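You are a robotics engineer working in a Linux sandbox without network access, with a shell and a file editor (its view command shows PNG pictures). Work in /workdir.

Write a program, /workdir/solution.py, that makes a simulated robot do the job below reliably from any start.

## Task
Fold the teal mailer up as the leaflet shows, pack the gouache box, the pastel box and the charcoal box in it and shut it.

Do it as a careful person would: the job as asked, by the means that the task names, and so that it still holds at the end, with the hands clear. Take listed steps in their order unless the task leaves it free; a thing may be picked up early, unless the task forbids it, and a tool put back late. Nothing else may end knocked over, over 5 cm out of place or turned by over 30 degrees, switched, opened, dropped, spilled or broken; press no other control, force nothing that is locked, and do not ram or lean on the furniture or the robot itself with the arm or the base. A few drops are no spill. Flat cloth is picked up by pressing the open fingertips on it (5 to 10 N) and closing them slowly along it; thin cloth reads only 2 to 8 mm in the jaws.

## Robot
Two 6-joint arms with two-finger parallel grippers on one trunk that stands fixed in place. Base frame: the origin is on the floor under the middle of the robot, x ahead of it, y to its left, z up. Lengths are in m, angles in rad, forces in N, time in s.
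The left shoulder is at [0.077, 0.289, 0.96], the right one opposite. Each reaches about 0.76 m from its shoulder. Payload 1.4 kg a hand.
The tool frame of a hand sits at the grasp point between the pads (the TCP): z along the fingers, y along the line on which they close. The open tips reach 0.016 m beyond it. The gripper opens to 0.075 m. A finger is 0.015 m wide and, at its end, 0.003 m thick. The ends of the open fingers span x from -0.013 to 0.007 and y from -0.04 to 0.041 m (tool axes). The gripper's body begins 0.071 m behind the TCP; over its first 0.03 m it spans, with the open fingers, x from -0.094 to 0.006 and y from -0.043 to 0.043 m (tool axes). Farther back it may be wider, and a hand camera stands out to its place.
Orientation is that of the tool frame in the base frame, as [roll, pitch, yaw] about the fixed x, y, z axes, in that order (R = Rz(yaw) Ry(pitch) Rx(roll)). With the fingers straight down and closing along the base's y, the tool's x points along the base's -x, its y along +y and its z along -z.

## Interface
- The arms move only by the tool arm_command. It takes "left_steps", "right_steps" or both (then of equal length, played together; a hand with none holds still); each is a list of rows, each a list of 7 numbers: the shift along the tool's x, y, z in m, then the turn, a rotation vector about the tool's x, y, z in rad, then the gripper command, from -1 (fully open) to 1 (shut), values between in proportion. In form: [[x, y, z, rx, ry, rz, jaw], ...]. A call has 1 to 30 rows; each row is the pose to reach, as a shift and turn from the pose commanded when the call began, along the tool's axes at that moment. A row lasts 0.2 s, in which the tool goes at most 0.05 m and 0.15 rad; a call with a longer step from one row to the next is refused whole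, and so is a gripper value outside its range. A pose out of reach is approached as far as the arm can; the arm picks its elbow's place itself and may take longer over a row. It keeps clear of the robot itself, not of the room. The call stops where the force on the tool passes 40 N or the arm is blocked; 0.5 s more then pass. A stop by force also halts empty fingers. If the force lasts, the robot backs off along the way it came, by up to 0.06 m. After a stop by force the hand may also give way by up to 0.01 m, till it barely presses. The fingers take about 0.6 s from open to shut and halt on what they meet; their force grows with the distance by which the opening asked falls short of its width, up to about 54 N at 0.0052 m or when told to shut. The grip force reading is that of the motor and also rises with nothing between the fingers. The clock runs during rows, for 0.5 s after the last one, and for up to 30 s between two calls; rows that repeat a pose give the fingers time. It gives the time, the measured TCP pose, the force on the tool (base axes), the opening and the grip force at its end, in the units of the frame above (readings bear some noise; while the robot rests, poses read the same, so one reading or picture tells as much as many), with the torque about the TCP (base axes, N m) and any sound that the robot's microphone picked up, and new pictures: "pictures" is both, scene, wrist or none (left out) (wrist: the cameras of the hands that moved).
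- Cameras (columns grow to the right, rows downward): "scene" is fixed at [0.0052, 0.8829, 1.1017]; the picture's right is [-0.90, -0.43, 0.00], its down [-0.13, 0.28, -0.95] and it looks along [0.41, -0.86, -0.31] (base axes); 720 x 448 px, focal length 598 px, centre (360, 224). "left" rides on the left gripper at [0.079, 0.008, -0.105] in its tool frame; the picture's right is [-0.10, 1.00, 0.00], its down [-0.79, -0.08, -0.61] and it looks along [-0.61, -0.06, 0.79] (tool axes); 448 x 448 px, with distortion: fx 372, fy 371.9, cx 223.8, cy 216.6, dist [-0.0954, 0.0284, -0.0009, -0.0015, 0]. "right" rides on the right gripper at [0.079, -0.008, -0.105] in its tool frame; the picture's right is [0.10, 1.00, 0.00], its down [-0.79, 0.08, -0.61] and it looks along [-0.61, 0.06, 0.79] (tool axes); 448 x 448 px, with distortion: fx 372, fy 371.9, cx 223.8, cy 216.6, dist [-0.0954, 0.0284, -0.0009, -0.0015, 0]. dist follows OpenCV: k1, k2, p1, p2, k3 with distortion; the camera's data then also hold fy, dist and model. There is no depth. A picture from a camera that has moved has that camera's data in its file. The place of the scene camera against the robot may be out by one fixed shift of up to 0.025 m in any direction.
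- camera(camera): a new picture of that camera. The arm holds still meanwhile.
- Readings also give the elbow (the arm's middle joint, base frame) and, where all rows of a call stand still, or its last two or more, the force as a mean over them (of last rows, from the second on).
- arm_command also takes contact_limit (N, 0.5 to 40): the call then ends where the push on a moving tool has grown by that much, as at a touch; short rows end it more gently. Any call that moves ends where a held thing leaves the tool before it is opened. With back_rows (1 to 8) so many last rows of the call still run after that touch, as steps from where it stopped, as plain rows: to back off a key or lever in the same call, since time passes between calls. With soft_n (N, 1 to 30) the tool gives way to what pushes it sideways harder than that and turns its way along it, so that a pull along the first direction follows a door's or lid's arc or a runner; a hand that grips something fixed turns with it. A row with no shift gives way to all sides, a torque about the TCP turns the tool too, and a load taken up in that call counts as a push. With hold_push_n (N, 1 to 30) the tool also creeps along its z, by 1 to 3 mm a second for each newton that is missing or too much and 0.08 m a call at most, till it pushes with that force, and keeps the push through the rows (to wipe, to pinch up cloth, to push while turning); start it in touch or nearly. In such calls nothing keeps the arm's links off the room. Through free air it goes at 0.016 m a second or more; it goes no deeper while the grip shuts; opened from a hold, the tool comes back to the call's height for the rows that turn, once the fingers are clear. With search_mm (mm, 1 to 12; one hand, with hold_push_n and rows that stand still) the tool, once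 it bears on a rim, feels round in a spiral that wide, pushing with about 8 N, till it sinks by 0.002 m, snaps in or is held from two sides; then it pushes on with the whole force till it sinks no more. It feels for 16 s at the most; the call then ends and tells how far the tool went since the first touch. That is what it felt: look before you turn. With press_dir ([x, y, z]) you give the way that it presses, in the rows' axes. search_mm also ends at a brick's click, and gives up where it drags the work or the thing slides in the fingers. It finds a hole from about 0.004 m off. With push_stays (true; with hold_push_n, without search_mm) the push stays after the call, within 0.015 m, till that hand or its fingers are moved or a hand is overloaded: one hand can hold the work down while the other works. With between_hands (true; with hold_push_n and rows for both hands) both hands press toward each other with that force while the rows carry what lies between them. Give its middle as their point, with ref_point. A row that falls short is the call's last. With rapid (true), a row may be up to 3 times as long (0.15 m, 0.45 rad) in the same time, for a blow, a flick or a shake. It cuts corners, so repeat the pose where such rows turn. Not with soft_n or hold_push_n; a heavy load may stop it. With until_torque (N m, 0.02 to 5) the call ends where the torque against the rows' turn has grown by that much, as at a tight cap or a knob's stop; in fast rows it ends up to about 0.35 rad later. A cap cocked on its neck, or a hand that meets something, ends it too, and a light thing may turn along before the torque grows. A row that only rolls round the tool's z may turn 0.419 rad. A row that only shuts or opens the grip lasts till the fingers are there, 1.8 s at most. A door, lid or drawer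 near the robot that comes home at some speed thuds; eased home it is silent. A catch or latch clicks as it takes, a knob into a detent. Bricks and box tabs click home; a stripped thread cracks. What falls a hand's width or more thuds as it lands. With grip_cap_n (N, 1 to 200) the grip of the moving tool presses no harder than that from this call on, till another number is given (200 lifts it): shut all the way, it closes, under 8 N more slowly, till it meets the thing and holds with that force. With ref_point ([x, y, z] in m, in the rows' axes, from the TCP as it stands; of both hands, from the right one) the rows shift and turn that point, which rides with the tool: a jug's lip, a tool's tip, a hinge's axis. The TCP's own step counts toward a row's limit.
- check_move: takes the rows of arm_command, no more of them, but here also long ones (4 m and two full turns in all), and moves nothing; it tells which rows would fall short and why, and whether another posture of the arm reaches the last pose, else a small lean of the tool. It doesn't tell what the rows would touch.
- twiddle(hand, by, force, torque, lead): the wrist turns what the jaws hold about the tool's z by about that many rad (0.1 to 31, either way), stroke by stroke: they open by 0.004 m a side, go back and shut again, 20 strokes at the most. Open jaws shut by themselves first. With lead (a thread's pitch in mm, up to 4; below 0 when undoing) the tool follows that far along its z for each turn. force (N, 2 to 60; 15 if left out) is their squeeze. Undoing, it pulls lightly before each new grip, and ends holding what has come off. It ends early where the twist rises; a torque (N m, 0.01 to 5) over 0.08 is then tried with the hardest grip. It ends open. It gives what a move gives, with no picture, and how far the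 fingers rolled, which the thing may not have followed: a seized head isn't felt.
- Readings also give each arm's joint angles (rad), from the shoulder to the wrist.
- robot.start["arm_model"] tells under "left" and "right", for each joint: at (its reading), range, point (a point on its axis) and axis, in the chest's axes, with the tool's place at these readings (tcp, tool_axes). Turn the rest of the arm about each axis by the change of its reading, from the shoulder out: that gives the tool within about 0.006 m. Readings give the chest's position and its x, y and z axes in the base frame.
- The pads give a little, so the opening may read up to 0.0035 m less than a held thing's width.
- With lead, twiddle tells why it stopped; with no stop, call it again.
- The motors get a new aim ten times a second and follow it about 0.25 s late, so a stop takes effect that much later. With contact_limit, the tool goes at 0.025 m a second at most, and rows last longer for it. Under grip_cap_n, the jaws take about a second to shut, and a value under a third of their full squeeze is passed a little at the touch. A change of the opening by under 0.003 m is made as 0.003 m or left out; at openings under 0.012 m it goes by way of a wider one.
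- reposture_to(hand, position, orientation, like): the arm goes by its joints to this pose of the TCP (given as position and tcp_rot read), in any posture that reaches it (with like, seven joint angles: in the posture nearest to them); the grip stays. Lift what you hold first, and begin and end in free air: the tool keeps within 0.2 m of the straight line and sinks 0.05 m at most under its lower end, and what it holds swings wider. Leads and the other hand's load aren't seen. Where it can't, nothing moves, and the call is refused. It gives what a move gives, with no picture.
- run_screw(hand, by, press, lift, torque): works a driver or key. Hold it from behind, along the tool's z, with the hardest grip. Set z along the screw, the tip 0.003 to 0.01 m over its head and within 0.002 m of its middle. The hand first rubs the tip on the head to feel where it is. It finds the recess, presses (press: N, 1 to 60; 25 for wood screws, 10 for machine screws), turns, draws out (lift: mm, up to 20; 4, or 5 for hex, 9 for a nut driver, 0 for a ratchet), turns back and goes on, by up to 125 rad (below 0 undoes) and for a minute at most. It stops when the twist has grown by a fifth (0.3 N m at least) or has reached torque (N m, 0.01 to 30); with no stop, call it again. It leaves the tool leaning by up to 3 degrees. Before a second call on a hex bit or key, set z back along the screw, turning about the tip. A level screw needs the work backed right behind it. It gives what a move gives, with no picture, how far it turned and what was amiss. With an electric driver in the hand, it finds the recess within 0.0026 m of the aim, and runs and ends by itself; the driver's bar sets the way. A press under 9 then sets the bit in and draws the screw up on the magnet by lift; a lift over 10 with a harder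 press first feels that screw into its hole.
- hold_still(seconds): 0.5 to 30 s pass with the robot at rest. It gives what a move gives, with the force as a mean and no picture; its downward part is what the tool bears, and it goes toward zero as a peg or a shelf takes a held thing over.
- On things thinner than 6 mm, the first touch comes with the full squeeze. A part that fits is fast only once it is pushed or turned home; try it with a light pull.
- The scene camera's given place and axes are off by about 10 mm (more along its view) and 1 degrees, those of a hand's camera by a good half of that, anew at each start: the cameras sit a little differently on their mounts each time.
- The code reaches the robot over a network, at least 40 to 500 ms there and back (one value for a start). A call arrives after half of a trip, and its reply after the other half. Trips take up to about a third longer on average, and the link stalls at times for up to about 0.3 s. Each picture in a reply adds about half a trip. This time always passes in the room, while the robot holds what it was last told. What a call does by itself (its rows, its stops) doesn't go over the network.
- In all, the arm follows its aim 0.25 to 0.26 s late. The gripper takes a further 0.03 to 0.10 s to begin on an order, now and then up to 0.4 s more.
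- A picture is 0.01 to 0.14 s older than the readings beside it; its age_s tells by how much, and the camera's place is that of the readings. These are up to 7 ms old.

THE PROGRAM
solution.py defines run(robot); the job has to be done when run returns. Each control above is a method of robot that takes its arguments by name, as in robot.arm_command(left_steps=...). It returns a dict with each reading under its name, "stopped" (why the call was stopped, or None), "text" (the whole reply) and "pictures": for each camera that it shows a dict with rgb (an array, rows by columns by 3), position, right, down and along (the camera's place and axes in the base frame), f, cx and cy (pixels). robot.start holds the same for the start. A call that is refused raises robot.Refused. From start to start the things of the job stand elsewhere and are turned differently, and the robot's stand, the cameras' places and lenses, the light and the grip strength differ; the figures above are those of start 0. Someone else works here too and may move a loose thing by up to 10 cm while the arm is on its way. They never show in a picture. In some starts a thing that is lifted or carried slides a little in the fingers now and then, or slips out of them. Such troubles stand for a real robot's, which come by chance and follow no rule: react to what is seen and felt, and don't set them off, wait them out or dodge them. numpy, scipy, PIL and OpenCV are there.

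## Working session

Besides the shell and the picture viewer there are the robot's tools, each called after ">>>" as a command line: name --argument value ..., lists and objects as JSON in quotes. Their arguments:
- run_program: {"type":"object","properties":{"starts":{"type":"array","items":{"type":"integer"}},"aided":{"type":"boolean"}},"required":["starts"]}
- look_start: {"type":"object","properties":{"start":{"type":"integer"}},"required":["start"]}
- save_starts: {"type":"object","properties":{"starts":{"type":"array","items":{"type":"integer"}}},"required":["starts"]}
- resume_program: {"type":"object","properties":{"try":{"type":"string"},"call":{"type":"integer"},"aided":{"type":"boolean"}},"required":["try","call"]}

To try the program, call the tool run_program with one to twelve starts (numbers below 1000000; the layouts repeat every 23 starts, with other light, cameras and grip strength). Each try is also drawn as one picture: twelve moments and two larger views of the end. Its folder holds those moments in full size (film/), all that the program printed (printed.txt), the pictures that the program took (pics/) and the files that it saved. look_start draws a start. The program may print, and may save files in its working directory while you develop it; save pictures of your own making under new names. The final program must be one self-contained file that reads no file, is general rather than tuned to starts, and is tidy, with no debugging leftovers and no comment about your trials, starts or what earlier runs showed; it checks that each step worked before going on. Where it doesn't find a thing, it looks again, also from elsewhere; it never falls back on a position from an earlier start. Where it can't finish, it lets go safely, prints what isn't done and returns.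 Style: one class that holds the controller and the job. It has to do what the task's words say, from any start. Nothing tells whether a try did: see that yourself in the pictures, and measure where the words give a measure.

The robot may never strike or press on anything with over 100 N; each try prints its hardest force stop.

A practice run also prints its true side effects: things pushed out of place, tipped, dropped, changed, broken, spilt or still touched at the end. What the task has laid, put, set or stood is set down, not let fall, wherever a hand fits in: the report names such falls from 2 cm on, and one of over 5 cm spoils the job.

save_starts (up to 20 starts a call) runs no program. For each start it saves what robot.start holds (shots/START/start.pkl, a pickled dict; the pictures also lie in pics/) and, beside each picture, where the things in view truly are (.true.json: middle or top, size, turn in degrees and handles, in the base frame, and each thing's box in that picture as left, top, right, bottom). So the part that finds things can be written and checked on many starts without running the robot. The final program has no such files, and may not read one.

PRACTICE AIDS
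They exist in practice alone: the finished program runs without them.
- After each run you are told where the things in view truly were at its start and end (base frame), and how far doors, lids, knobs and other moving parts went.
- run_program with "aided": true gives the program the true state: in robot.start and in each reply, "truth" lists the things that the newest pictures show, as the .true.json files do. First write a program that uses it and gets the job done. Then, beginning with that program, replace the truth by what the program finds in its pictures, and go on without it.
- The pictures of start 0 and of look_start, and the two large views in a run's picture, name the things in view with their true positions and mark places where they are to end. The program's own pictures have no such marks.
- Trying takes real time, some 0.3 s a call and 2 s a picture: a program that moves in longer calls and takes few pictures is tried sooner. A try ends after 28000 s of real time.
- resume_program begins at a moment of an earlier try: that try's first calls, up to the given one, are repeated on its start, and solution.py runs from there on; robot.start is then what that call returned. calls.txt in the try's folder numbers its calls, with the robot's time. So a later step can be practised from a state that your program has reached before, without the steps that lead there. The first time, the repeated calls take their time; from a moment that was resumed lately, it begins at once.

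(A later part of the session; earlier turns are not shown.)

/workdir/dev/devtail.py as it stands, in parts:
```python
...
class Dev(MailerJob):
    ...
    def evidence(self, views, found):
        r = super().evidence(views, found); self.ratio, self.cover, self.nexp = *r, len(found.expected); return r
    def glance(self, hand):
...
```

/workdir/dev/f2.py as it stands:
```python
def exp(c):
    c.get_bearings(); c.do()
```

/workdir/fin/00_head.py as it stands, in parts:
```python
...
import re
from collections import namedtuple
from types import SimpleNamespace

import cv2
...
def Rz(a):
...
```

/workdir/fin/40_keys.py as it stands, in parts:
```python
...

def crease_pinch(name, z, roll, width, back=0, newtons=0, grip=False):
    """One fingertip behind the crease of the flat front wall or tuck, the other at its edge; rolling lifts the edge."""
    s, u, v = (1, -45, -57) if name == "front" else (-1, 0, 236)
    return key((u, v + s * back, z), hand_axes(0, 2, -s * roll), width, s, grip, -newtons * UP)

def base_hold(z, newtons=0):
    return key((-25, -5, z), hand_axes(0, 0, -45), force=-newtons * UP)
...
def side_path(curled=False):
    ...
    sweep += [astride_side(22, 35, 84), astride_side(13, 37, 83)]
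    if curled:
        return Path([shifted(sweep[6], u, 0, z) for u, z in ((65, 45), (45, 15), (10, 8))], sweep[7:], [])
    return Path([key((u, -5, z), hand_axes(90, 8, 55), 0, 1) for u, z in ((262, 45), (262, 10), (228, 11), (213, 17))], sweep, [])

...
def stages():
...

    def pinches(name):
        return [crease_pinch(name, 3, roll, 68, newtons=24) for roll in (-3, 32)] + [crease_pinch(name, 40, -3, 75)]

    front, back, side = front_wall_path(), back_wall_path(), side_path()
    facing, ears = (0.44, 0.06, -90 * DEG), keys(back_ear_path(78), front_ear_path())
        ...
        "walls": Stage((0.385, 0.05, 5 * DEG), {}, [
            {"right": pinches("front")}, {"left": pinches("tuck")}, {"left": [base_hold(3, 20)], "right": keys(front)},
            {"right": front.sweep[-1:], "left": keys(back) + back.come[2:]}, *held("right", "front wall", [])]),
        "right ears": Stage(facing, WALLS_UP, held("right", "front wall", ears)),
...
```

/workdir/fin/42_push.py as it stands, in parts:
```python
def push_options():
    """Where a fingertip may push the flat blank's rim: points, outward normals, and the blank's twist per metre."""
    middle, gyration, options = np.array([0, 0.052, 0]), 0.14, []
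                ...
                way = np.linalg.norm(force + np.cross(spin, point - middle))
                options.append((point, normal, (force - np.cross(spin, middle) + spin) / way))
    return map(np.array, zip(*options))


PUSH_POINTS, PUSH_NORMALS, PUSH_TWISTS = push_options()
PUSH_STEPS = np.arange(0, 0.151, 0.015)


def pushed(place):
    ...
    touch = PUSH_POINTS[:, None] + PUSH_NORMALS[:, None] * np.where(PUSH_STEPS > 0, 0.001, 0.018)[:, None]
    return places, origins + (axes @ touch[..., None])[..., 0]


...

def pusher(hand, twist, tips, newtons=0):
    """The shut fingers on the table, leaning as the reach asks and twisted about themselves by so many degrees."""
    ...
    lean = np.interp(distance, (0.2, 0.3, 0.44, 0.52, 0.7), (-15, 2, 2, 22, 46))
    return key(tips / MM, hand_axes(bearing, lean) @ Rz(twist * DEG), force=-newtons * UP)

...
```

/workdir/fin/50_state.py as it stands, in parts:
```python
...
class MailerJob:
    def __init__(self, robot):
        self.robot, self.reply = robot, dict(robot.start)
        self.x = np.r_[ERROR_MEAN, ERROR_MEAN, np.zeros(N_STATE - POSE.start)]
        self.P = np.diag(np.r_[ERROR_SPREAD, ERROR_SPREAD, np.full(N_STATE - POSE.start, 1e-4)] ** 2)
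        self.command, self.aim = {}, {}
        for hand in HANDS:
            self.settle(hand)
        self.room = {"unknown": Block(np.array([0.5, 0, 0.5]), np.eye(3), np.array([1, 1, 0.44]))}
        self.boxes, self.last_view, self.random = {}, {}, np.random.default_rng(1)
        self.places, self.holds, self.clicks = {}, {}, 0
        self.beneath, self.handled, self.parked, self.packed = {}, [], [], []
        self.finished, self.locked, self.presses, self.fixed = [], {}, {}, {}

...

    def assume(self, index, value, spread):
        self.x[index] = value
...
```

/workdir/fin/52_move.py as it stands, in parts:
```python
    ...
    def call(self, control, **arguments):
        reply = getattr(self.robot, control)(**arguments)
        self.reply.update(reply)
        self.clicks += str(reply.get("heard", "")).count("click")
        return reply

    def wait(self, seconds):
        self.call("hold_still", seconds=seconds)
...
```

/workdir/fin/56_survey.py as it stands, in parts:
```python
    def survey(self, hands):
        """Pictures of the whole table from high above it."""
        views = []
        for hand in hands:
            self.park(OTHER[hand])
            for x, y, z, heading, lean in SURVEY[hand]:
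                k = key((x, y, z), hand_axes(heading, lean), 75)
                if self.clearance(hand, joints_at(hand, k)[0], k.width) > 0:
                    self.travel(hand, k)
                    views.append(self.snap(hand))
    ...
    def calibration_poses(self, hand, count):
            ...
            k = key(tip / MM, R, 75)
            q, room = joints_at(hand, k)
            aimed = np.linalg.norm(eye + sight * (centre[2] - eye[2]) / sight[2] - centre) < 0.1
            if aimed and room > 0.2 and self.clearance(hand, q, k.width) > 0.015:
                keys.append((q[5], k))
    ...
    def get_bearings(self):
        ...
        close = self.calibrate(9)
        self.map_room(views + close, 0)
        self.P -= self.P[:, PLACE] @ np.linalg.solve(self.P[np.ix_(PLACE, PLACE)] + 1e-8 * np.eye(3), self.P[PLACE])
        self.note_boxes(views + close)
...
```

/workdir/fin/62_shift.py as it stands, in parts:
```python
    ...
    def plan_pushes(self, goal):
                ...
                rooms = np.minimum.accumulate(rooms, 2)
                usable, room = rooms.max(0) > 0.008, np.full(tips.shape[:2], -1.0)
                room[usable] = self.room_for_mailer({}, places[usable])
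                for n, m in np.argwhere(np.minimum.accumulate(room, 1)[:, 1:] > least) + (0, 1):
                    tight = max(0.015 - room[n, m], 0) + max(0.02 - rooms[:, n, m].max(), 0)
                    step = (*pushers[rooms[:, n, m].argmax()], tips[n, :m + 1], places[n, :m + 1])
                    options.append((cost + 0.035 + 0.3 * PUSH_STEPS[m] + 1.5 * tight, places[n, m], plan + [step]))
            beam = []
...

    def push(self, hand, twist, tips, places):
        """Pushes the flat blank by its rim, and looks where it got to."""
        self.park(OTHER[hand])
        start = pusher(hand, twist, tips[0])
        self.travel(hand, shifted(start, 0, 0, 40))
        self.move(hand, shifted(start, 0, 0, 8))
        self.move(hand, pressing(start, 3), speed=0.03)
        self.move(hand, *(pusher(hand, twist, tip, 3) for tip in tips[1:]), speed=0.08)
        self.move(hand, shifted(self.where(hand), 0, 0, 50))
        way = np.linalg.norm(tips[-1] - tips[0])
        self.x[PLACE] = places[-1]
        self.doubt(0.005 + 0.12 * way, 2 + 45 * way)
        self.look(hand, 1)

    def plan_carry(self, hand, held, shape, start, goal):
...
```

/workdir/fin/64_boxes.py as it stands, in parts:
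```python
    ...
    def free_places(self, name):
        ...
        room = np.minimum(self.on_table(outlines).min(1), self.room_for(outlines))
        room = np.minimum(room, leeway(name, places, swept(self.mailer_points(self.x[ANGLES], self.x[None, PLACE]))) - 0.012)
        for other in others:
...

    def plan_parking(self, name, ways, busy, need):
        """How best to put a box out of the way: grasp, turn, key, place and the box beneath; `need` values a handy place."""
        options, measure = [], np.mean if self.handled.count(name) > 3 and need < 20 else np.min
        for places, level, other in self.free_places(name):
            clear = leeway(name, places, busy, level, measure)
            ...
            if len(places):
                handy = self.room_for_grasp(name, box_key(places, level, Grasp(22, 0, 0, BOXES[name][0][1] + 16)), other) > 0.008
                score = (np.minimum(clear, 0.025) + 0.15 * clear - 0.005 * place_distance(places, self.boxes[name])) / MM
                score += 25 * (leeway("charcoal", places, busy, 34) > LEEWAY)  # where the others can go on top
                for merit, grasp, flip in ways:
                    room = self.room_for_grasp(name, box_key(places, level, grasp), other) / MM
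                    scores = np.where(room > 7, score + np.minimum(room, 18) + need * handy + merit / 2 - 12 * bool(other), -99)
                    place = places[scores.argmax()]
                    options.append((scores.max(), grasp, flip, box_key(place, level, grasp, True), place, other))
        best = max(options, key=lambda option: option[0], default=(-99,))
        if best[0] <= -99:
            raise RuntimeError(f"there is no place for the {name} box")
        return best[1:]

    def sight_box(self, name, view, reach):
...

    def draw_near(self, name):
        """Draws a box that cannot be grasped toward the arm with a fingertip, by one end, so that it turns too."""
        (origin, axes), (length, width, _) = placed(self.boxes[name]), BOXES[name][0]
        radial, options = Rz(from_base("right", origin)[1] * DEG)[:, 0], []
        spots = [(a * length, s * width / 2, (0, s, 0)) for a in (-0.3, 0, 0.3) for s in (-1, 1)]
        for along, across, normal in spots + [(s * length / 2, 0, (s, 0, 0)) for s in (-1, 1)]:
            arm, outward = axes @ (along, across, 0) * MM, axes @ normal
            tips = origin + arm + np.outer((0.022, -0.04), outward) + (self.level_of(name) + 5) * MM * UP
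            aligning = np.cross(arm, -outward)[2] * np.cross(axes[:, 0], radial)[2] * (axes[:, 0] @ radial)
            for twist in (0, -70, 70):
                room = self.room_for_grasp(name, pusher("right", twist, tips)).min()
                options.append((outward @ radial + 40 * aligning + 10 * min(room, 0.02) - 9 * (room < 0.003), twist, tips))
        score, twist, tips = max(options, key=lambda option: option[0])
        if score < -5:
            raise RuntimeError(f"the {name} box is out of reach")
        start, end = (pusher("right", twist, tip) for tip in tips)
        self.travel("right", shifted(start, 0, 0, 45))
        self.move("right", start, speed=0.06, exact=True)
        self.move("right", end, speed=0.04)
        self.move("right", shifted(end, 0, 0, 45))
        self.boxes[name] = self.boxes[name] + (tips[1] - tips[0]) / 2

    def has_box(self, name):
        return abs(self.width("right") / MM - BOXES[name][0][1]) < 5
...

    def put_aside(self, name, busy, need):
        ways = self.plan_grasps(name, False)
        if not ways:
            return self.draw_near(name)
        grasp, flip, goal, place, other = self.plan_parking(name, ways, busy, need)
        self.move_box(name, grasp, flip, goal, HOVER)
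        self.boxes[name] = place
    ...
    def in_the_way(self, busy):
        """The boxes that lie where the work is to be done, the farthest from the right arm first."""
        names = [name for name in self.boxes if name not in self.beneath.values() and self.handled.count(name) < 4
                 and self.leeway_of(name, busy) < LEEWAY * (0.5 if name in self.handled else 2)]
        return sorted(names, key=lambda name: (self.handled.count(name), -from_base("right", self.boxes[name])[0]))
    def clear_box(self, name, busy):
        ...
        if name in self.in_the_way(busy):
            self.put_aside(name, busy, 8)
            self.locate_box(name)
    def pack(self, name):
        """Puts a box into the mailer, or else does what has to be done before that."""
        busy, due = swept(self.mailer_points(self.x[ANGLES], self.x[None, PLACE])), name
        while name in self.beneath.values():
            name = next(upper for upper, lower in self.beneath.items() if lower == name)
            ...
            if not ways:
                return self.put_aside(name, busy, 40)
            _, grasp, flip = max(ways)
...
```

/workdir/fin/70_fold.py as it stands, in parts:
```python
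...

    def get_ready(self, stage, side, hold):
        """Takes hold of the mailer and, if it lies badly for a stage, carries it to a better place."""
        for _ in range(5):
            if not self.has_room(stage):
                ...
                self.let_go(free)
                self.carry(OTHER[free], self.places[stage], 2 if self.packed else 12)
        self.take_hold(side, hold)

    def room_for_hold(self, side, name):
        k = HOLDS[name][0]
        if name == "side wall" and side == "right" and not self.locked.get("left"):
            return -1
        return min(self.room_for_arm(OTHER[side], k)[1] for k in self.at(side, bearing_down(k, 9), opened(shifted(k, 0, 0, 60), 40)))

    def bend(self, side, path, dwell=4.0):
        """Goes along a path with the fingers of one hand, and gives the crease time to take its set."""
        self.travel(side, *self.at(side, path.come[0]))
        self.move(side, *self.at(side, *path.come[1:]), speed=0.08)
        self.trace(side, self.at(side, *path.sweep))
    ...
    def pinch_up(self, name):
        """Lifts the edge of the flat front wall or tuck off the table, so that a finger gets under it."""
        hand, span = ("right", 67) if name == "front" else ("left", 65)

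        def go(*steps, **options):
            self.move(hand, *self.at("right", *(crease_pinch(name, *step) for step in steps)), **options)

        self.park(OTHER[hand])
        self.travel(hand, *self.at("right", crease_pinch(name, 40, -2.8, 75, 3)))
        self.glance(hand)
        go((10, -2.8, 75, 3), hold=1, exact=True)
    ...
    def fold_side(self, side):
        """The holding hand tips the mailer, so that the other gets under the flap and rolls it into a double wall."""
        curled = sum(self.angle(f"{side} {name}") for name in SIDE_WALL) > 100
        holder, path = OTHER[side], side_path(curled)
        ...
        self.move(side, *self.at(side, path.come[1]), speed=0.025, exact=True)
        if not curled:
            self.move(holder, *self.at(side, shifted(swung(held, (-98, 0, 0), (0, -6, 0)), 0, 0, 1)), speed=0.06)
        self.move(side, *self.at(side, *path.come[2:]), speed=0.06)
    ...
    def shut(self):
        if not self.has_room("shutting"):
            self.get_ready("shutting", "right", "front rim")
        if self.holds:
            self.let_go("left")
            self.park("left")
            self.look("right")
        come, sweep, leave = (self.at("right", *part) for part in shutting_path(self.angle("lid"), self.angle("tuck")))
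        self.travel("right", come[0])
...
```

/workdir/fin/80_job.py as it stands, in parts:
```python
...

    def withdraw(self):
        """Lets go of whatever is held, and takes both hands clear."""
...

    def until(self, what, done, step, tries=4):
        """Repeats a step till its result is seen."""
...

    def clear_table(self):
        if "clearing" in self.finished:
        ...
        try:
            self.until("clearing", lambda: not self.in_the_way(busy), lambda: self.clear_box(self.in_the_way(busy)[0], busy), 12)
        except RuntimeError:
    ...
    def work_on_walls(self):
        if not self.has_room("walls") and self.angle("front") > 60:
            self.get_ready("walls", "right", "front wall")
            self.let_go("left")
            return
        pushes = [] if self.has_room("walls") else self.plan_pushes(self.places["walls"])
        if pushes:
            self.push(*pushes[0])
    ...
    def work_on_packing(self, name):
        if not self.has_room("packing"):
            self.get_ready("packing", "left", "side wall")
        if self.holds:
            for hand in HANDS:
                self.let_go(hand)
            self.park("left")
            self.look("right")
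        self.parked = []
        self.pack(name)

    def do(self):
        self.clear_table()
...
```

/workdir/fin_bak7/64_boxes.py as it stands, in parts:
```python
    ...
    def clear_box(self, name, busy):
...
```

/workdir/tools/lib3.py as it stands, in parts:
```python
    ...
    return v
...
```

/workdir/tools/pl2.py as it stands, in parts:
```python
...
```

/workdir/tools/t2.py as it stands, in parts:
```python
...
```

```bash
cd /workdir && cp -r fin fin_bak9
cat > /tmp/e.py <<'EOF'
exec(open('tools/sub.py').read())
sub('fin/42_push.py', '''    """Where a fingertip may push the flat blank's rim: points, outward normals, and the blank's twist per metre."""''',
'''    """Where a fingertip may push the flat blank's rim or drag its face: points and outward normals, and for each
    metre of the way the blank's twist and the fingertip's slip over it."""''')
sub('fin/42_push.py', '''                options.append((point, normal, (force - np.cross(spin, middle) + spin) / way))
    return map(np.array, zip(*options))


PUSH_POINTS, PUSH_NORMALS, PUSH_TWISTS = push_options()
PUSH_STEPS = np.arange(0, 0.151, 0.015)
''', '''                options.append((point, normal, (force - np.cross(spin, middle) + spin) / way, np.zeros(3)))
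    for way in about(2, np.arange(0, 360, 22.5) * DEG)[..., 0]:
        options += [((0, v, CARD) - 0.05 * way, np.zeros(3), way, way * (1 / FOLLOWING - 1)) for v in (0, 0.14)]
    return map(np.array, zip(*options))


FOLLOWING = 0.55  # the share of a pressed fingertip's way that the card under it goes along
PUSH_POINTS, PUSH_NORMALS, PUSH_TWISTS, PUSH_SLIPS = push_options()
PUSH_STEPS = np.arange(0, 0.151, 0.015)
''')
sub('fin/42_push.py', '''    return places, origins + (axes @ touch[..., None])[..., 0]
''', '''    touch = touch + PUSH_SLIPS[:, None] * PUSH_STEPS[:, None]
    return places, origins + (axes @ touch[..., None])[..., 0]
''')
sub('fin/42_push.py', '''def pusher(hand, twist, tips, newtons=0):''', '''def pusher(hand, twist, tips):''')
sub('fin/42_push.py', '''Rz(twist * DEG), force=-newtons * UP)''', '''Rz(twist * DEG))''')
sub('fin/62_shift.py', '''                usable, room = rooms.max(0) > 0.008, np.full(tips.shape[:2], -1.0)
''', '''                usable, room = rooms.max(0) > 0.008, np.full(tips.shape[:2], -1.0)
                usable[self.useless] = False
''')
sub('fin/62_shift.py', '''                    step = (*pushers[rooms[:, n, m].argmax()], tips[n, :m + 1], places[n, :m + 1])
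                    options.append((cost + 0.035 + 0.3 * PUSH_STEPS[m] + 1.5 * tight, places[n, m], plan + [step]))''',
'''                    step = (*pushers[rooms[:, n, m].argmax()], tips[n, :m + 1], places[n, :m + 1], n)
                    options.append((cost + 0.03 + 0.3 * PUSH_STEPS[m] + 1.5 * tight, places[n, m], plan + [step]))''')
sub('fin/62_shift.py', '''    def push(self, hand, twist, tips, places):
        """Pushes the flat blank by its rim, and looks where it got to."""
        self.park(OTHER[hand])
        start = pusher(hand, twist, tips[0])
        self.travel(hand, shifted(start, 0, 0, 40))
        self.move(hand, shifted(start, 0, 0, 8))
        self.move(hand, pressing(start, 3), speed=0.03)
        self.move(hand, *(pusher(hand, twist, tip, 3) for tip in tips[1:]), speed=0.08)
        self.move(hand, shifted(self.where(hand), 0, 0, 50))
        way = np.linalg.norm(tips[-1] - tips[0])
        self.x[PLACE] = places[-1]
        self.doubt(0.005 + 0.12 * way, 2 + 45 * way)
        self.look(hand, 1)
''', '''    def stroke(self, hand, twist, tips, newtons):
        """Sets the shut fingers down at the first of some points, and draws them through the others."""
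        start, *keys = (pusher(hand, twist, tip) for tip in tips)
        self.park(OTHER[hand])
        self.travel(hand, shifted(start, 0, 0, 40))
        self.move(hand, shifted(start, 0, 0, 8), exact=True)
        self.move(hand, pressing(start, newtons), speed=0.025)
        forces = newtons * (0.5 * unit(np.diff(tips, axis=0)) - UP)
        self.move(hand, *(k._replace(force=force) for k, force in zip(keys, forces)), speed=0.06)
        self.move(hand, shifted(self.where(hand), 0, 0, 50))

    def push(self, hand, twist, tips, places, option):
        """Pushes or drags the flat blank, and looks where it got to; a push that does little is not tried again."""
        way = np.linalg.norm(tips[-1] - tips[0])
        self.useless.append(option)
        self.stroke(hand, twist, tips, 5 if PUSH_SLIPS[option].any() else 3)
        self.x[PLACE] = places[-1]
        self.doubt(0.005 + 0.12 * way, 2 + 45 * way)
        self.look(hand, 1)
        if place_distance(self.x[PLACE], places[0]) > 0.4 * place_distance(places[-1], places[0]):
            self.useless.pop()
''')
sub('fin/50_state.py', "self.places, self.holds, self.clicks = {}, {}, 0", "self.places, self.holds, self.useless, self.clicks = {}, {}, [], 0")
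s=open('fin/64_boxes.py').read(); a=s.index('    def draw_near'); b=s.index('    def has_box')
s=s[:a]+'''    def draw_near(self, name):
        """Draws a box that cannot be grasped toward the arm with a fingertip: by one end, so that it turns, or by its top."""
        (origin, axes), (length, width, height) = placed(self.boxes[name]), BOXES[name][0]
        foot, radial = origin + self.level_of(name) * MM * UP, Rz(from_base("right", origin)[1] * DEG)[:, 0]
        span = 0.35 * MM / np.abs(radial @ axes[:, :2] / (length, width)).max()
        strokes = [(0.3, foot + height * MM * UP + np.outer((span, span - 2 * span / (1 - FOLLOWING)), radial), 4)]
        spots = [(a * length, s * width / 2, (0, s, 0)) for a in (-0.3, 0, 0.3) for s in (-1, 1)]
        for along, across, normal in spots + [(s * length / 2, 0, (s, 0, 0)) for s in (-1, 1)]:
            arm, outward = axes @ (along, across, 0) * MM, axes @ normal
            aligning = np.cross(arm, -outward)[2] * np.cross(axes[:, 0], radial)[2] * (axes[:, 0] @ radial)
            strokes.append((outward @ radial + 40 * aligning, foot + arm + np.outer((0.022, -0.04), outward) + 0.005 * UP, 0))
        options = []
        for merit, tips, newtons in strokes:
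            for twist in (0, -70, 70):
                room = self.room_for_grasp(name, pusher("right", twist, tips)).min()
                options.append((merit + 10 * min(room, 0.02) - 9 * (room < 0.003), twist, tips, newtons))
        score, twist, tips, newtons = max(options, key=lambda option: option[0])
        if score < -5:
            raise RuntimeError(f"the {name} box is out of reach")
        self.stroke("right", twist, tips, newtons)
        self.boxes[name] = self.boxes[name] + (tips[1] - tips[0]) / 2

'''+s[b:]
open('fin/64_boxes.py','w').write(s)
sub('fin/64_boxes.py', '''                handy = self.room_for_grasp(name, box_key(places, level, Grasp(22, 0, 0, BOXES[name][0][1] + 16)), other) > 0.008
                score = (np.minimum(clear, 0.025) + 0.15 * clear - 0.005 * place_distance(places, self.boxes[name])) / MM
                score += 25 * (leeway("charcoal", places, busy, 34) > LEEWAY)  # where the others can go on top
                for merit, grasp, flip in ways:
                    room = self.room_for_grasp(name, box_key(places, level, grasp), other) / MM
                    scores = np.where(room > 7, score + np.minimum(room, 18) + need * handy + merit / 2 - 12 * bool(other), -99)
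''', '''                handy = self.room_for_grasp(name, box_key(places, level, Grasp(22, 0, 0, BOXES[name][0][1] + 16)), other) > 0.008
                on_top = np.max([self.room_for_grasp(name, box_key(places, 34, Grasp(lean, 0, 0, 66)), other) for lean in (15, 32, 47)], 0)
                score = (np.minimum(clear, 0.025) + 0.15 * clear - 0.005 * place_distance(places, self.boxes[name])) / MM
                score += 25 * ((leeway("charcoal", places, busy, 34) > LEEWAY) & (on_top > 0.008)) + need * handy - 12 * bool(other)
                for merit, grasp, flip in ways:
                    room = self.room_for_grasp(name, box_key(places, level, grasp), other) / MM
                    scores = np.where(room > 2, score + np.minimum(room, 18) + merit / 2 - 40 * (room < 7), -99)
''')
sub('fin/64_boxes.py', "self.handled.count(name) < 4\n", "self.handled.count(name) < 6\n")
sub('fin/64_boxes.py', "self.handled.count(name) > 3 and", "self.handled.count(name) > 4 and")
sub('fin/80_job.py', "busy), 12)", "busy), 16)")
# the pinch keeps over the table
sub('fin/40_keys.py', '''def crease_pinch(name, z, roll, width, back=0, newtons=0, grip=False):''', '''def crease_pinch(name, u, z, roll, width, back=0, newtons=0, grip=False):''')
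sub('fin/40_keys.py', '''    s, u, v = (1, -45, -57) if name == "front" else (-1, 0, 236)''', '''    s, v = (1, -57) if name == "front" else (-1, 236)''')
sub('fin/40_keys.py', '''    def pinches(name):
        return [crease_pinch(name, 3, roll, 68, newtons=24) for roll in (-3, 32)] + [crease_pinch(name, 40, -3, 75)]

''', '')
sub('fin/40_keys.py', '''def base_hold(''', '''def pinch_keys(name, u):
    return [crease_pinch(name, u, 3, roll, 68, newtons=24) for roll in (-3, 32)] + [crease_pinch(name, u, 40, -3, 75)]


def base_hold(''')
sub('fin/40_keys.py', '''{"right": pinches("front")}, {"left": pinches("tuck")}, {"left": [base_hold(3, 20)], "right": keys(front)},
''', '''{"right": pinch_keys("front", -45)}, {"left": pinch_keys("tuck", 0)},
            {"left": [base_hold(3, 20)], "right": keys(front)},
''')
sub('fin/70_fold.py', '''        hand, span = ("right", 67) if name == "front" else ("left", 65)

        def go(*steps, **options):
            self.move(hand, *self.at("right", *(crease_pinch(name, *step) for step in steps)), **options)

        self.park(OTHER[hand])
        self.travel(hand, *self.at("right", crease_pinch(name, 40, -2.8, 75, 3)))
''', '''        hand, span, spots = ("right", 67, (-45, -25, 25, 45)) if name == "front" else ("left", 65, (0, -25, 25, -45, 45))

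        def room_at(u):
            keys = self.at("right", *pinch_keys(name, u))
            return min(0.012, self.on_table(keys[0].tip) - 0.045, *(self.room_for_arm(hand, k)[1] for k in keys))

        def go(*steps, **options):
            self.move(hand, *self.at("right", *(crease_pinch(name, spot, *step) for step in steps)), **options)

        spot = max(spots, key=room_at)
        self.park(OTHER[hand])
        self.travel(hand, *self.at("right", crease_pinch(name, spot, 40, -2.8, 75, 3)))
''')
EOF
python3 /tmp/e.py && sed -i 's/^def at_mark(L,call):/def at_mark(L,call):/' tools/lib3.py && python3 tools/t2.py 2>&1 | head -8; ls view/room*.pkl
```

```text
146 [308. 125. -23.] 3 right 0 tip [[262.0, 145.0], [287.0, 134.0], [363.0, 103.0]] uv [-23.  -0.] -> [364. 102. -23.] room [-0.087]
155 [315.  53. -20.] 3 left 0 tip [[269.0, 32.0], [294.0, 43.0], [368.0, 78.0]] uv [-16. -16.] -> [369.  79. -20.] room [-0.073]
163 [321.  72.  -9.] 2 left 0 tip [[278.0, 98.0], [302.0, 84.0], [348.0, 56.0]] uv [-21.   9.] -> [360.  49.  -9.] room [-0.065]
171 [318.  75.  -8.] 2 left 0 tip [[275.0, 100.0], [299.0, 86.0], [392.0, 31.0]] uv [-21.   9.] -> [383.  37.  -8.] room [-0.068]
179 [318.  79.  -7.] 2 left 0 tip [[274.0, 103.0], [298.0, 90.0], [369.0, 49.0]] uv [-21.   9.] -> [370.  49.  -7.] room [-0.068]
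187 [337.  21.  -7.] 2 left 0 tip [[424.0, -132.0], [437.0, -105.0], [457.0, -83.0]] uv [ 115. -113.] -> [350.  39.   1.] room [-0.048]
195 [333.  40.  -4.] 2 left 0 tip [[289.0, 62.0], [313.0, 50.0], [386.0, 14.0]] uv [-21.   9.] -> [387.  13.  -4.] room [-0.049]
[[316.0, 53.0, -20.0], [321.0, 73.0, -9.0], [319.0, 75.0, -8.0], [317.0, 77.0, -7.0], [338.0, 21.0, -7.0], [334.0, 40.0, -4.0], [333.0, 40.0, -4.0], [333.0, 40.0, -4.0]]
view/room0.pkl
view/room1.pkl
view/room10.pkl
view/room11.pkl
view/room15.pkl
view/room16.pkl
view/room17.pkl
view/room18.pkl
view/room19.pkl
view/room21.pkl
view/room5.pkl
view/room9.pkl
```

```bash
cd /workdir && sed -i "s/c.boxes\[name\]+np.array((-.03,-.01,.3))/c.boxes[name]+np.array((-.04,-.015,0))/; s/for _ in range(9):/for _ in range(12):/; s/^sheet(ims,4,.7/sheet(ims,2,1.2/" tools/pl2.py && (python3 tools/pl2.py 0 17 9 1 > /tmp/a.txt 2>&1 & python3 tools/pl2.py 5 10 15 21; wait; cat /tmp/a.txt)
```

```text
5  gou DRAW cha 47>44 d0.65 gou NOPLACE gou NOPLACE gou NOPLACE gou 37>5 d0.51 | P pas 27>60 d0.49 P cha 47>60 d0.56 P 31s
10  gou DRAW cha 37>38 d0.61 pas 47>31cha d0.61 gou DRAW gou 47>24 d0.52 | gou 47>60 d0.49 P pas 37>60 d0.48 P cha 37>60 d0.56 P 38s
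15  cha 37>27 d0.62 pas 27>29 d0.53 | gou 47>60 d0.54 P P cha 47>60 d0.54 P 27s
21  gou 47>29 d0.54 cha 47>14gou d0.54 pas 47>24cha d0.54 | pas 37>60 d0.44 cha 47>60 d0.46 gou 37>60 d0.56 P P P 41s
0  gou 15>57 d0.46 pas 15>37 d0.46 cha 15>33 d0.22 | P P P 12s
17  gou 15>60 d0.48 cha 15>60 d0.38 pas 15>29 d0.30 | P P P 14s
9  gou 37>56 d0.22 cha 15>60 d0.45 pas 15>40 d0.37 | P P P 17s
1  gou 15>60 d0.46 cha 15>60 d0.27 | P P P 14s
```

```bash
cd /workdir && cat > /tmp/e.py <<'EOF'
exec(open('tools/sub.py').read())
# parking with fallbacks
sub('fin/64_boxes.py', '''    def plan_parking(self, name, ways, busy, need):
        """How best to put a box out of the way: grasp, turn, key, place and the box beneath; `need` values a handy place."""
        options, measure = [], np.mean if self.handled.count(name) > 4 and need < 20 else np.min
''', '''    def plan_parking(self, name, ways, busy, need, measure=np.min):
        """How best to put a box out of the way: grasp, turn, key, place and the box beneath; `need` values a handy place."""
        options = []
''')
sub('fin/64_boxes.py', '''        if best[0] <= -99:
            raise RuntimeError(f"there is no place for the {name} box")
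        return best[1:]
''', '''        return best[1:] if best[0] > -99 else None
''')
sub('fin/64_boxes.py', '''    def put_aside(self, name, busy, need):
        ways = self.plan_grasps(name, False)
        if not ways:
            return self.draw_near(name)
        grasp, flip, goal, place, other = self.plan_parking(name, ways, busy, need)
''', '''    def covered(self):
        return swept(self.mailer_points(self.x[ANGLES], self.x[None, PLACE]))

    def put_aside(self, name, busy=None):
        """Puts a box clear of what is going to be swept or, failing that, where it is handy."""
        ways = self.plan_grasps(name, False)
        if not ways:
            return self.draw_near(name)
        plan = busy and self.plan_parking(name, ways, busy, 8)
        if busy and not plan and self.plan_grasps(name, True):
            plan = self.plan_parking(name, ways, busy, 8, np.mean)
        plan = plan or self.plan_parking(name, ways, self.covered(), 40)
        if not plan:
            raise RuntimeError(f"there is no place for the {name} box")
        grasp, flip, goal, place, other = plan
''')
sub('fin/64_boxes.py', "self.put_aside(name, busy, 8)", "self.put_aside(name, busy)")
sub('fin/64_boxes.py', "        busy, due = swept(self.mailer_points(self.x[ANGLES], self.x[None, PLACE])), name\n", "        due = name\n")
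sub('fin/64_boxes.py', "return self.put_aside(name, busy, 40)", "return self.put_aside(name)")
sub('fin/64_boxes.py', "leeway(name, places, swept(self.mailer_points(self.x[ANGLES], self.x[None, PLACE])))", "leeway(name, places, self.covered())")
# curled side
sub('fin/40_keys.py', '''    if curled:
        return Path([shifted(sweep[6], u, 0, z) for u, z in ((65, 45), (45, 15), (10, 8))], sweep[7:], [])
''', '''    if curled:  # from an earlier try: the outer finger has to get under the outer wall
        keys = [key((u, -5, z), hand_axes(90, lean, roll), 48, -1, force=newtons * unit((-1, 0, 0.5)))
                for u, z, lean, roll, newtons in ((250, 45, 8, 55, 0), (250, 10, 8, 55, 0), (200, 11, 8, 55, 0), (162, 13, 8, 55, 0),
                                                  (146, 27, 12, 52, 1), (130, 43, 16, 50, 2), (116, 53, 19, 48, 2))]
        return Path(keys[:4], keys[4:] + sweep[6:], [])
''')
sub('fin/70_fold.py', "for name in SIDE_WALL) > 100", "for name in SIDE_WALL) > 55")
sub('fin/70_fold.py', "        if not curled:\n", "        if self.angle(f\"{side} outer\") < 30:\n")
# refusals, giving up
sub('fin/52_move.py', '''        reply = getattr(self.robot, control)(**arguments)
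        self.reply.update(reply)
''', '''        try:
            reply = getattr(self.robot, control)(**arguments)
        except self.robot.Refused as refusal:
            raise NoWay(f"{control} was refused: {refusal}") from None
        self.reply.update(reply)
''')
s=open('fin/80_job.py').read(); a=s.index('    def withdraw'); b=s.index('    def clear_table')
s=s[:a]+'''    def release(self, hand):
        """Frees a hand that is at work; a box in it is first lowered till it rests."""
        self.let_go(hand)
        k = self.where(hand)
        while k.grip and k.width > 0.025 and k.tip[2] > TABLE_Z + 0.01 and self.aim[hand].tip[2] > k.tip[2] - 0.012:
            self.move(hand, shifted(self.aim[hand], 0, 0, -8), speed=0.04)
            k = self.where(hand)
        if k.tip[2] < TABLE_Z + 0.1:
            self.move(hand, k._replace(grip=False, width=min(k.width + 0.01, OPENING)), hold=1, grip_cap_n=200)
            self.move(hand, shifted(self.aim[hand], *(30 * UP - 40 * k.R[:, 2])), speed=0.06)

    def withdraw(self):
        """Lets go of whatever is held, and takes both hands clear."""
        for step in (self.release, self.park, self.park):
            for hand in HANDS:
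                with suppress(RuntimeError):
                    step(hand)

    def until(self, what, done, step, tries=5):
        """Repeats a step till its result is seen; after any trouble the hands draw back and look anew."""
        for _ in range(tries * (what not in self.finished)):
            try:
                if self.troubled:
                    self.withdraw()
                    self.doubt(0.01, 4, 5)
                    self.look("right")
                    self.troubled = False
                if done():
                    break
                step()
            except RuntimeError as trouble:
                print(f"{what}: {trouble}")
                self.troubled = True
        if what not in self.finished:
            if not done():
                raise RuntimeError(f"{what}: it does not come right")
            self.finished.append(what)

'''+s[b:]
open('fin/80_job.py','w').write(s)
sub('fin/00_head.py', "from collections import namedtuple\n", "from collections import namedtuple\nfrom contextlib import suppress\n")
sub('fin/50_state.py', "self.finished, self.locked, self.presses, self.fixed = [], {}, {}, {}", "self.finished, self.locked, self.presses, self.fixed, self.troubled = [], {}, {}, {}, False")
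sub('dev/devtail.py', "def until(self, what, done, step, tries=4):", "def until(self, what, done, step, tries=5):")
EOF
python3 /tmp/e.py; grep -h END runs/065_start{0,3,13}/log.txt runs/067_start{9,5}/log.txt runs/072_start7/log.txt; tail -22 runs/072_start7/log.txt | cut -c1-160
```

```text
END F=89 B=91 L=91 T=88 lo=90 lt=94 li=85 lfe=90 lbe=90 lw=92 ro=90 rt=92 ri=88 rfe=90 rbe=90 rw=92
END F=89 B=91 L=91 T=88 lo=90 lt=92 li=88 lfe=90 lbe=90 lw=92 ro=90 rt=87 ri=92 rfe=90 rbe=90 rw=92
END F=89 B=91 L=91 T=88 lo=90 lt=93 li=86 lfe=90 lbe=90 lw=91 ro=90 rt=90 ri=90 rfe=90 rbe=90 rw=94
END F=89 B=91 L=92 T=88 lo=90 lt=93 li=86 lfe=90 lbe=90 lw=90 ro=90 rt=92 ri=87 rfe=90 rbe=90 rw=94
END F=89 B=91 L=91 T=88 lo=90 lt=93 li=86 lfe=90 lbe=90 lw=94 ro=90 rt=88 ri=91 rfe=90 rbe=90 rw=92
END F=89 B=91 L=91 T=88 lo=90 lt=94 li=86 lfe=90 lbe=90 lw=93 ro=90 rt=91 ri=88 rfe=90 rbe=90 rw=97
   look 22 r2 m0.64 c0.76 @450,-5,-96 err 2,0,0 li=86(90) rw=97
#580
  fold_tuck 
  take_hold right front rim
   look 23 r2 m0.58 c0.64 @448,-4,-96 err 0,2,-0 L=-1 T=62 li=86(90)
#598
  shut 
  take_hold right front rim
  carry left 2
   JUMP gouache box 602 [-18.  13.   0.]
   JUMP pastel box 602 [-18.  12.   0.]
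   JUMP charcoal box 602 [-18.  13.   0.]
 ~0.04   JUMP gouache box 604 [-18.  13.   0.]
   JUMP pastel box 604 [-18.  13.   0.]
   JUMP charcoal box 604 [-18.  13.   0.]
 ~0.04   look 24 r2 m0.62 c0.75 @412,20,-103 err 1,1,-0 li=86(90)
  take_hold right front rim
   look 25 r2 m0.56 c0.76 @412,20,-103 err 1,1,-0 li=86(90)
   glance #113 n76 m0.64 c0.99
   look 26 r3 m0.55 c0.90 @415,21,-104 err -0,1,0 L=91(83) T=88 li=86(90)
END F=89 B=91 L=91 T=88 lo=90 lt=94 li=86 lfe=90 lbe=90 lw=93 ro=90 rt=91 ri=88 rfe=90 rbe=90 rw=97
calls 644 robot time 1512.6 real 1421 done: ['lid']
```

```bash
cd /workdir && cat > /tmp/e.py <<'EOF'
exec(open('tools/sub.py').read())
sub('fin/70_fold.py', '''    def get_ready(self, stage, side, hold):
        """Takes hold of the mailer and, if it lies badly for a stage, carries it to a better place."""
''', '''    def make_room(self, stage, side, hold):
        """Carries the mailer to a better place, if it lies badly for a stage."""
''')
sub('fin/70_fold.py', '''2 if self.packed else 12)
        self.take_hold(side, hold)
''', '''2 if self.packed else 12)

    def get_ready(self, stage, side, hold):
        self.make_room(stage, side, hold)
        self.take_hold(side, hold)

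    def hands_off(self):
        if self.holds:
            for hand in HANDS:
                self.let_go(hand)
            self.park("left")
            self.look("right")
''')
sub('fin/70_fold.py', '''        if not self.has_room("shutting"):
            self.get_ready("shutting", "right", "front rim")
        if self.holds:
            self.let_go("left")
            self.park("left")
            self.look("right")
''', '''        self.make_room("shutting", "right", "front rim")
        self.hands_off()
''')
sub('fin/80_job.py', '''            self.get_ready("walls", "right", "front wall")
            self.let_go("left")
            return
        pushes = [] if self.has_room("walls") else self.plan_pushes(self.places["walls"])
''', '''            self.make_room("walls", "right", "front wall")
            self.hands_off()
        pushes = [] if self.has_room("walls") or self.angle("front") > 60 else self.plan_pushes(self.places["walls"])
''')
sub('fin/80_job.py', '''        if not self.has_room("packing"):
            self.get_ready("packing", "left", "side wall")
        if self.holds:
            for hand in HANDS:
                self.let_go(hand)
            self.park("left")
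            self.look("right")
''', '''        self.make_room("packing", "left", "side wall")
        self.hands_off()
''')
s=open('fin/80_job.py').read(); a=s.index('    def do(self)')
s=s[:a]+'''    def side_done(self, side):
        if self.side_stands(side) and self.locked.get(side):
            self.fixed.update({f"{side} {name}": 90 for name in (*SIDE_WALL, "front ear", "back ear")})
        return f"{side} outer" in self.fixed

    def steps_of_job(self):
        """In their order: the name of each step, the check of its result, the work on it, and how often that is tried."""
        def each(what, items, done, work, tries):
            return [(f"{item} {what}", partial(done, item), partial(work, item), tries) for item in items]

        return [("front and back walls", lambda: self.angle("front") > 70 and self.angle("back") > 55, self.work_on_walls, 24),
                *each("ears", HANDS[::-1], self.ears_in, self.fold_ears, 5),
                *each("side wall", HANDS[::-1], self.side_done, self.work_on_side, 9),
                *each("box", BOXES, self.packed.__contains__, self.work_on_packing, 10),
                *each("wing", HANDS, lambda side: self.angle(f"{side} wing") > 84, self.fold_wing, 5),
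                ("tuck", lambda: self.angle("tuck") > 50 and self.angle("lid") > -12, self.fold_tuck, 5),
                ("lid", lambda: self.angle("lid") > 80, self.shut, 5)]

    def begin(self):
        for _ in range(3):
            try:
                return self.get_bearings()
            except RuntimeError as trouble:
                print(f"looking round: {trouble}")
        raise RuntimeError("the work is not to be made out")

    def do(self):
        try:
            if not self.places:
                self.begin()
            self.clear_table()
            for step in self.steps_of_job():
                self.until(*step)
        except RuntimeError as trouble:
            print(f"{trouble}; not done:", ", ".join(what for what, *_ in self.steps_of_job() if what not in self.finished))
        finally:
            self.withdraw()
'''
open('fin/80_job.py','w').write(s)
sub('fin/00_head.py', "from contextlib import suppress\n", "from contextlib import suppress\nfrom functools import partial\n")
sub('fin/50_state.py', '''        self.x = np.r_[ERROR_MEAN, ERROR_MEAN, np.zeros(N_STATE - POSE.start)]
        self.P = np.diag(np.r_[ERROR_SPREAD, ERROR_SPREAD, np.full(N_STATE - POSE.start, 1e-4)] ** 2)
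        self.command, self.aim = {}, {}
        for hand in HANDS:
            self.settle(hand)
        self.room = {"unknown": Block(np.array([0.5, 0, 0.5]), np.eye(3), np.array([1, 1, 0.44]))}
        self.boxes, self.last_view, self.random = {}, {}, np.random.default_rng(1)
''', '''        self.command, self.aim = {}, {}
        self.forget()
        self.boxes, self.last_view, self.random, self.surveys = {}, {}, np.random.default_rng(1), 0
''')
sub('fin/50_state.py', '''    def assume(self''', '''    def forget(self):
        self.x = np.r_[ERROR_MEAN, ERROR_MEAN, np.zeros(N_STATE - POSE.start)]
        self.P = np.diag(np.r_[ERROR_SPREAD, ERROR_SPREAD, np.full(N_STATE - POSE.start, 1e-4)] ** 2)
        self.room = {"unknown": Block(np.array([0.5, 0, 0.5]), np.eye(3), np.array([1, 1, 0.44]))}
        for hand in HANDS:
            self.settle(hand)

    def assume(self''')
sub('fin/56_survey.py', '''        """Pictures of the whole table from high above it."""
        views = []
        for hand in hands:
            self.park(OTHER[hand])
            for x, y, z, heading, lean in SURVEY[hand]:
''', '''        """Pictures of the whole table from high above it, each time from other places."""
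        views, spread = [], np.array([25, 40, 0, 15, 5]) * min(self.surveys, 1)
        self.surveys += 1
        for hand in hands:
            self.park(OTHER[hand])
            for x, y, z, heading, lean in SURVEY[hand] + spread * self.random.uniform(-1, 1, (len(SURVEY[hand]), 5)):
''')
sub('fin/56_survey.py', '''                if self.clearance(hand, joints_at(hand, k)[0], k.width) > 0:
''', '''                q, room = joints_at(hand, k)
                if room > 0.05 and self.clearance(hand, q, k.width) > 0:
''')
sub('fin/56_survey.py', '''        for hand in HANDS:
            self.move(hand, opened(''', '''        self.forget()
        for hand in HANDS:
            self.move(hand, opened(''')
sub('fin/56_survey.py', '''        self.map_room(views + close, 0)
''', '''        for hand in HANDS:
            own = [view for view in close if view.hand == hand]
            if not own or sum(self.evidence(own, self.fit(own, self.x, (5, 3)))) < 1.2:
                raise RuntimeError("the pictures of the blank do not agree")
        self.map_room(views + close, 0)
''')
sub('dev/devtail.py', "r = super().evidence(views, found); self.ratio", "r = super().evidence(views, found); self.places or self.say('calibration', np.round(r, 2)); self.ratio")
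open('dev/f2.py','w').write('def exp(c):\n    c.do()\n')
EOF
python3 /tmp/e.py; ./mk2 dev/f2.py; python3 - <<'EOF'
import sys; sys.path.insert(0,'/workdir/tools'); from lib3 import *
for h in HANDS: print([round(float(joints_at(h,key(s[:3],hand_axes(*s[3:]),75))[1]),2) for s in SURVEY[h]])
EOF
cat fin/55_fit.py | sed -n 1,63p
```

```text
[0.14, 0.19, 0.18, 0.22, 0.17, 0.23, 0.68]
[0.18, 0.13, 0.16, 0.26, 0.22, 0.17, 0.31]
    def expected_edges(self, view, x, shot=0.0):
        """Where teal is to end in a picture: pixels, normals, how they move along these with the state, and panels."""
        origin, axes = self.mailer(x)
        eye, eye_axes = self.camera(view, x, shot)
        frames = {name: (axes @ R, origin + axes @ t) for name, (R, t) in panel_frames(x[ANGLES]).items()}
        points, outward, face = (np.empty_like(EDGE_POINTS) for _ in range(3))
        for name, (R, t) in frames.items():
            own = EDGE_OWNERS == name
            points[own], outward[own], face[own] = EDGE_POINTS[own] @ R.T + t, EDGE_NORMALS[own] @ R.T, R[:, 2]
        sight, along = unit(points - eye), np.cross(face, outward)
        facing, aside = (sight * face).sum(1), unit(np.cross(sight, along))
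        aside *= np.sign((aside * outward).sum(1))[:, None]
        points += np.where(EDGE_CREASES[:, None], aside, -np.sign(facing)[:, None] * face) * CARD / 2
        px, seen = pixels(view, (points - eye) @ eye_axes)
        seen &= np.abs(facing) > 0.2
        pixel = np.linalg.norm(points - eye, axis=1) / view.focal[0]
        strip = ~EDGE_CREASES & (-(sight * outward).sum(1) * CARD > 1.5 * pixel)  # the cut face shows, and is brown
        for name, (R, t) in frames.items():
            near, beyond = (panel_hit(name, (eye - t) @ R, (points + out * pixel[:, None] * aside - t) @ R) for out in (-2, 3))
            seen &= (EDGE_OWNERS == name) | ((near > 1) & (beyond > 1) & (strip | np.isinf(beyond)))
        points, aside, px, owners = points[seen], aside[seen], px[seen], EDGE_OWNERS[seen]
        slope = np.stack([pixels(view, (points + 1e-4 * e - eye) @ eye_axes)[0] - px for e in np.eye(3)], -1) / 1e-4
        normal = unit(np.einsum("nij,nj->ni", slope, along[seen])[:, ::-1] * (1, -1) + 1e-9)
        pull = np.einsum("ni,nij->nj", normal, slope)
        sign = np.sign((pull * aside).sum(1))[:, None]
        normal, pull = normal * sign, pull * sign
        H = np.zeros((len(px), N_STATE + 6))
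        H[:, N_STATE:] = -np.c_[np.cross(points - eye, pull), pull]
        H[:, ARM[view.hand]] = H[:, N_STATE:] @ view.terms
        H[:, POSE] = np.c_[pull, np.cross(points - origin, pull)]
        for name in set(owners):
            own = owners == name
            while name != "base":
                parent, at, axis, _, _ = PANELS[name]
                R, t = frames[name]
                H[own, ANGLE[name]] = np.cross(points[own] - R @ at - t, pull[own]) @ (R @ axis)
                name = parent
        return px, normal, H, owners

    def fit(self, views, start, limits=(25, 15, 9, 5, 3, 3)):
        """Fits the state to the teal edges in pictures, without keeping it."""
        prior, P = np.r_[self.x, np.zeros(6 * len(views))], block_diag(self.P, *[np.diag(SHOT_SPREAD ** 2)] * len(views))
        x, after = np.r_[start, prior[N_STATE:]], P
        prior[self.loose()] = start[self.loose()]
        for limit in limits:
            parts = []
            for n, view in enumerate(views):
                shot = slice(N_STATE + 6 * n, N_STATE + 6 * n + 6)
                px, normal, own, owners = self.expected_edges(view, x[:N_STATE], x[shot])
                H = np.zeros((len(px), len(x)))
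                H[:, :N_STATE], H[:, shot] = own[:, :N_STATE], own[:, N_STATE:]
                reach = np.clip(3 * np.sqrt(((H @ P) * H).sum(1)), 3, limit)
                parts.append((H, reach, owners, *teal_edges(view, px, normal, reach)))
            H, reach, owners, free, found, offset = map(np.concatenate, zip(*parts))
            miss, linearised, scale = offset, x, np.maximum(reach / 4, 0.8)
            for _ in range(4):
                weight = found / (1 + (miss / scale) ** 2) / (2.5 * scale) ** 2
                after = np.linalg.solve(np.eye(len(P)) + P @ (H.T * weight) @ H, P)
                x = prior + after @ (H.T @ (weight * (offset + H @ (linearised - prior))))
                miss = offset - H @ (x - linearised)
        return SimpleNamespace(x=x[:N_STATE], P=(after + after.T)[:N_STATE, :N_STATE] / 2, expected=owners[free],
                               matched=owners[found & (np.abs(miss) < 1.5)])
```

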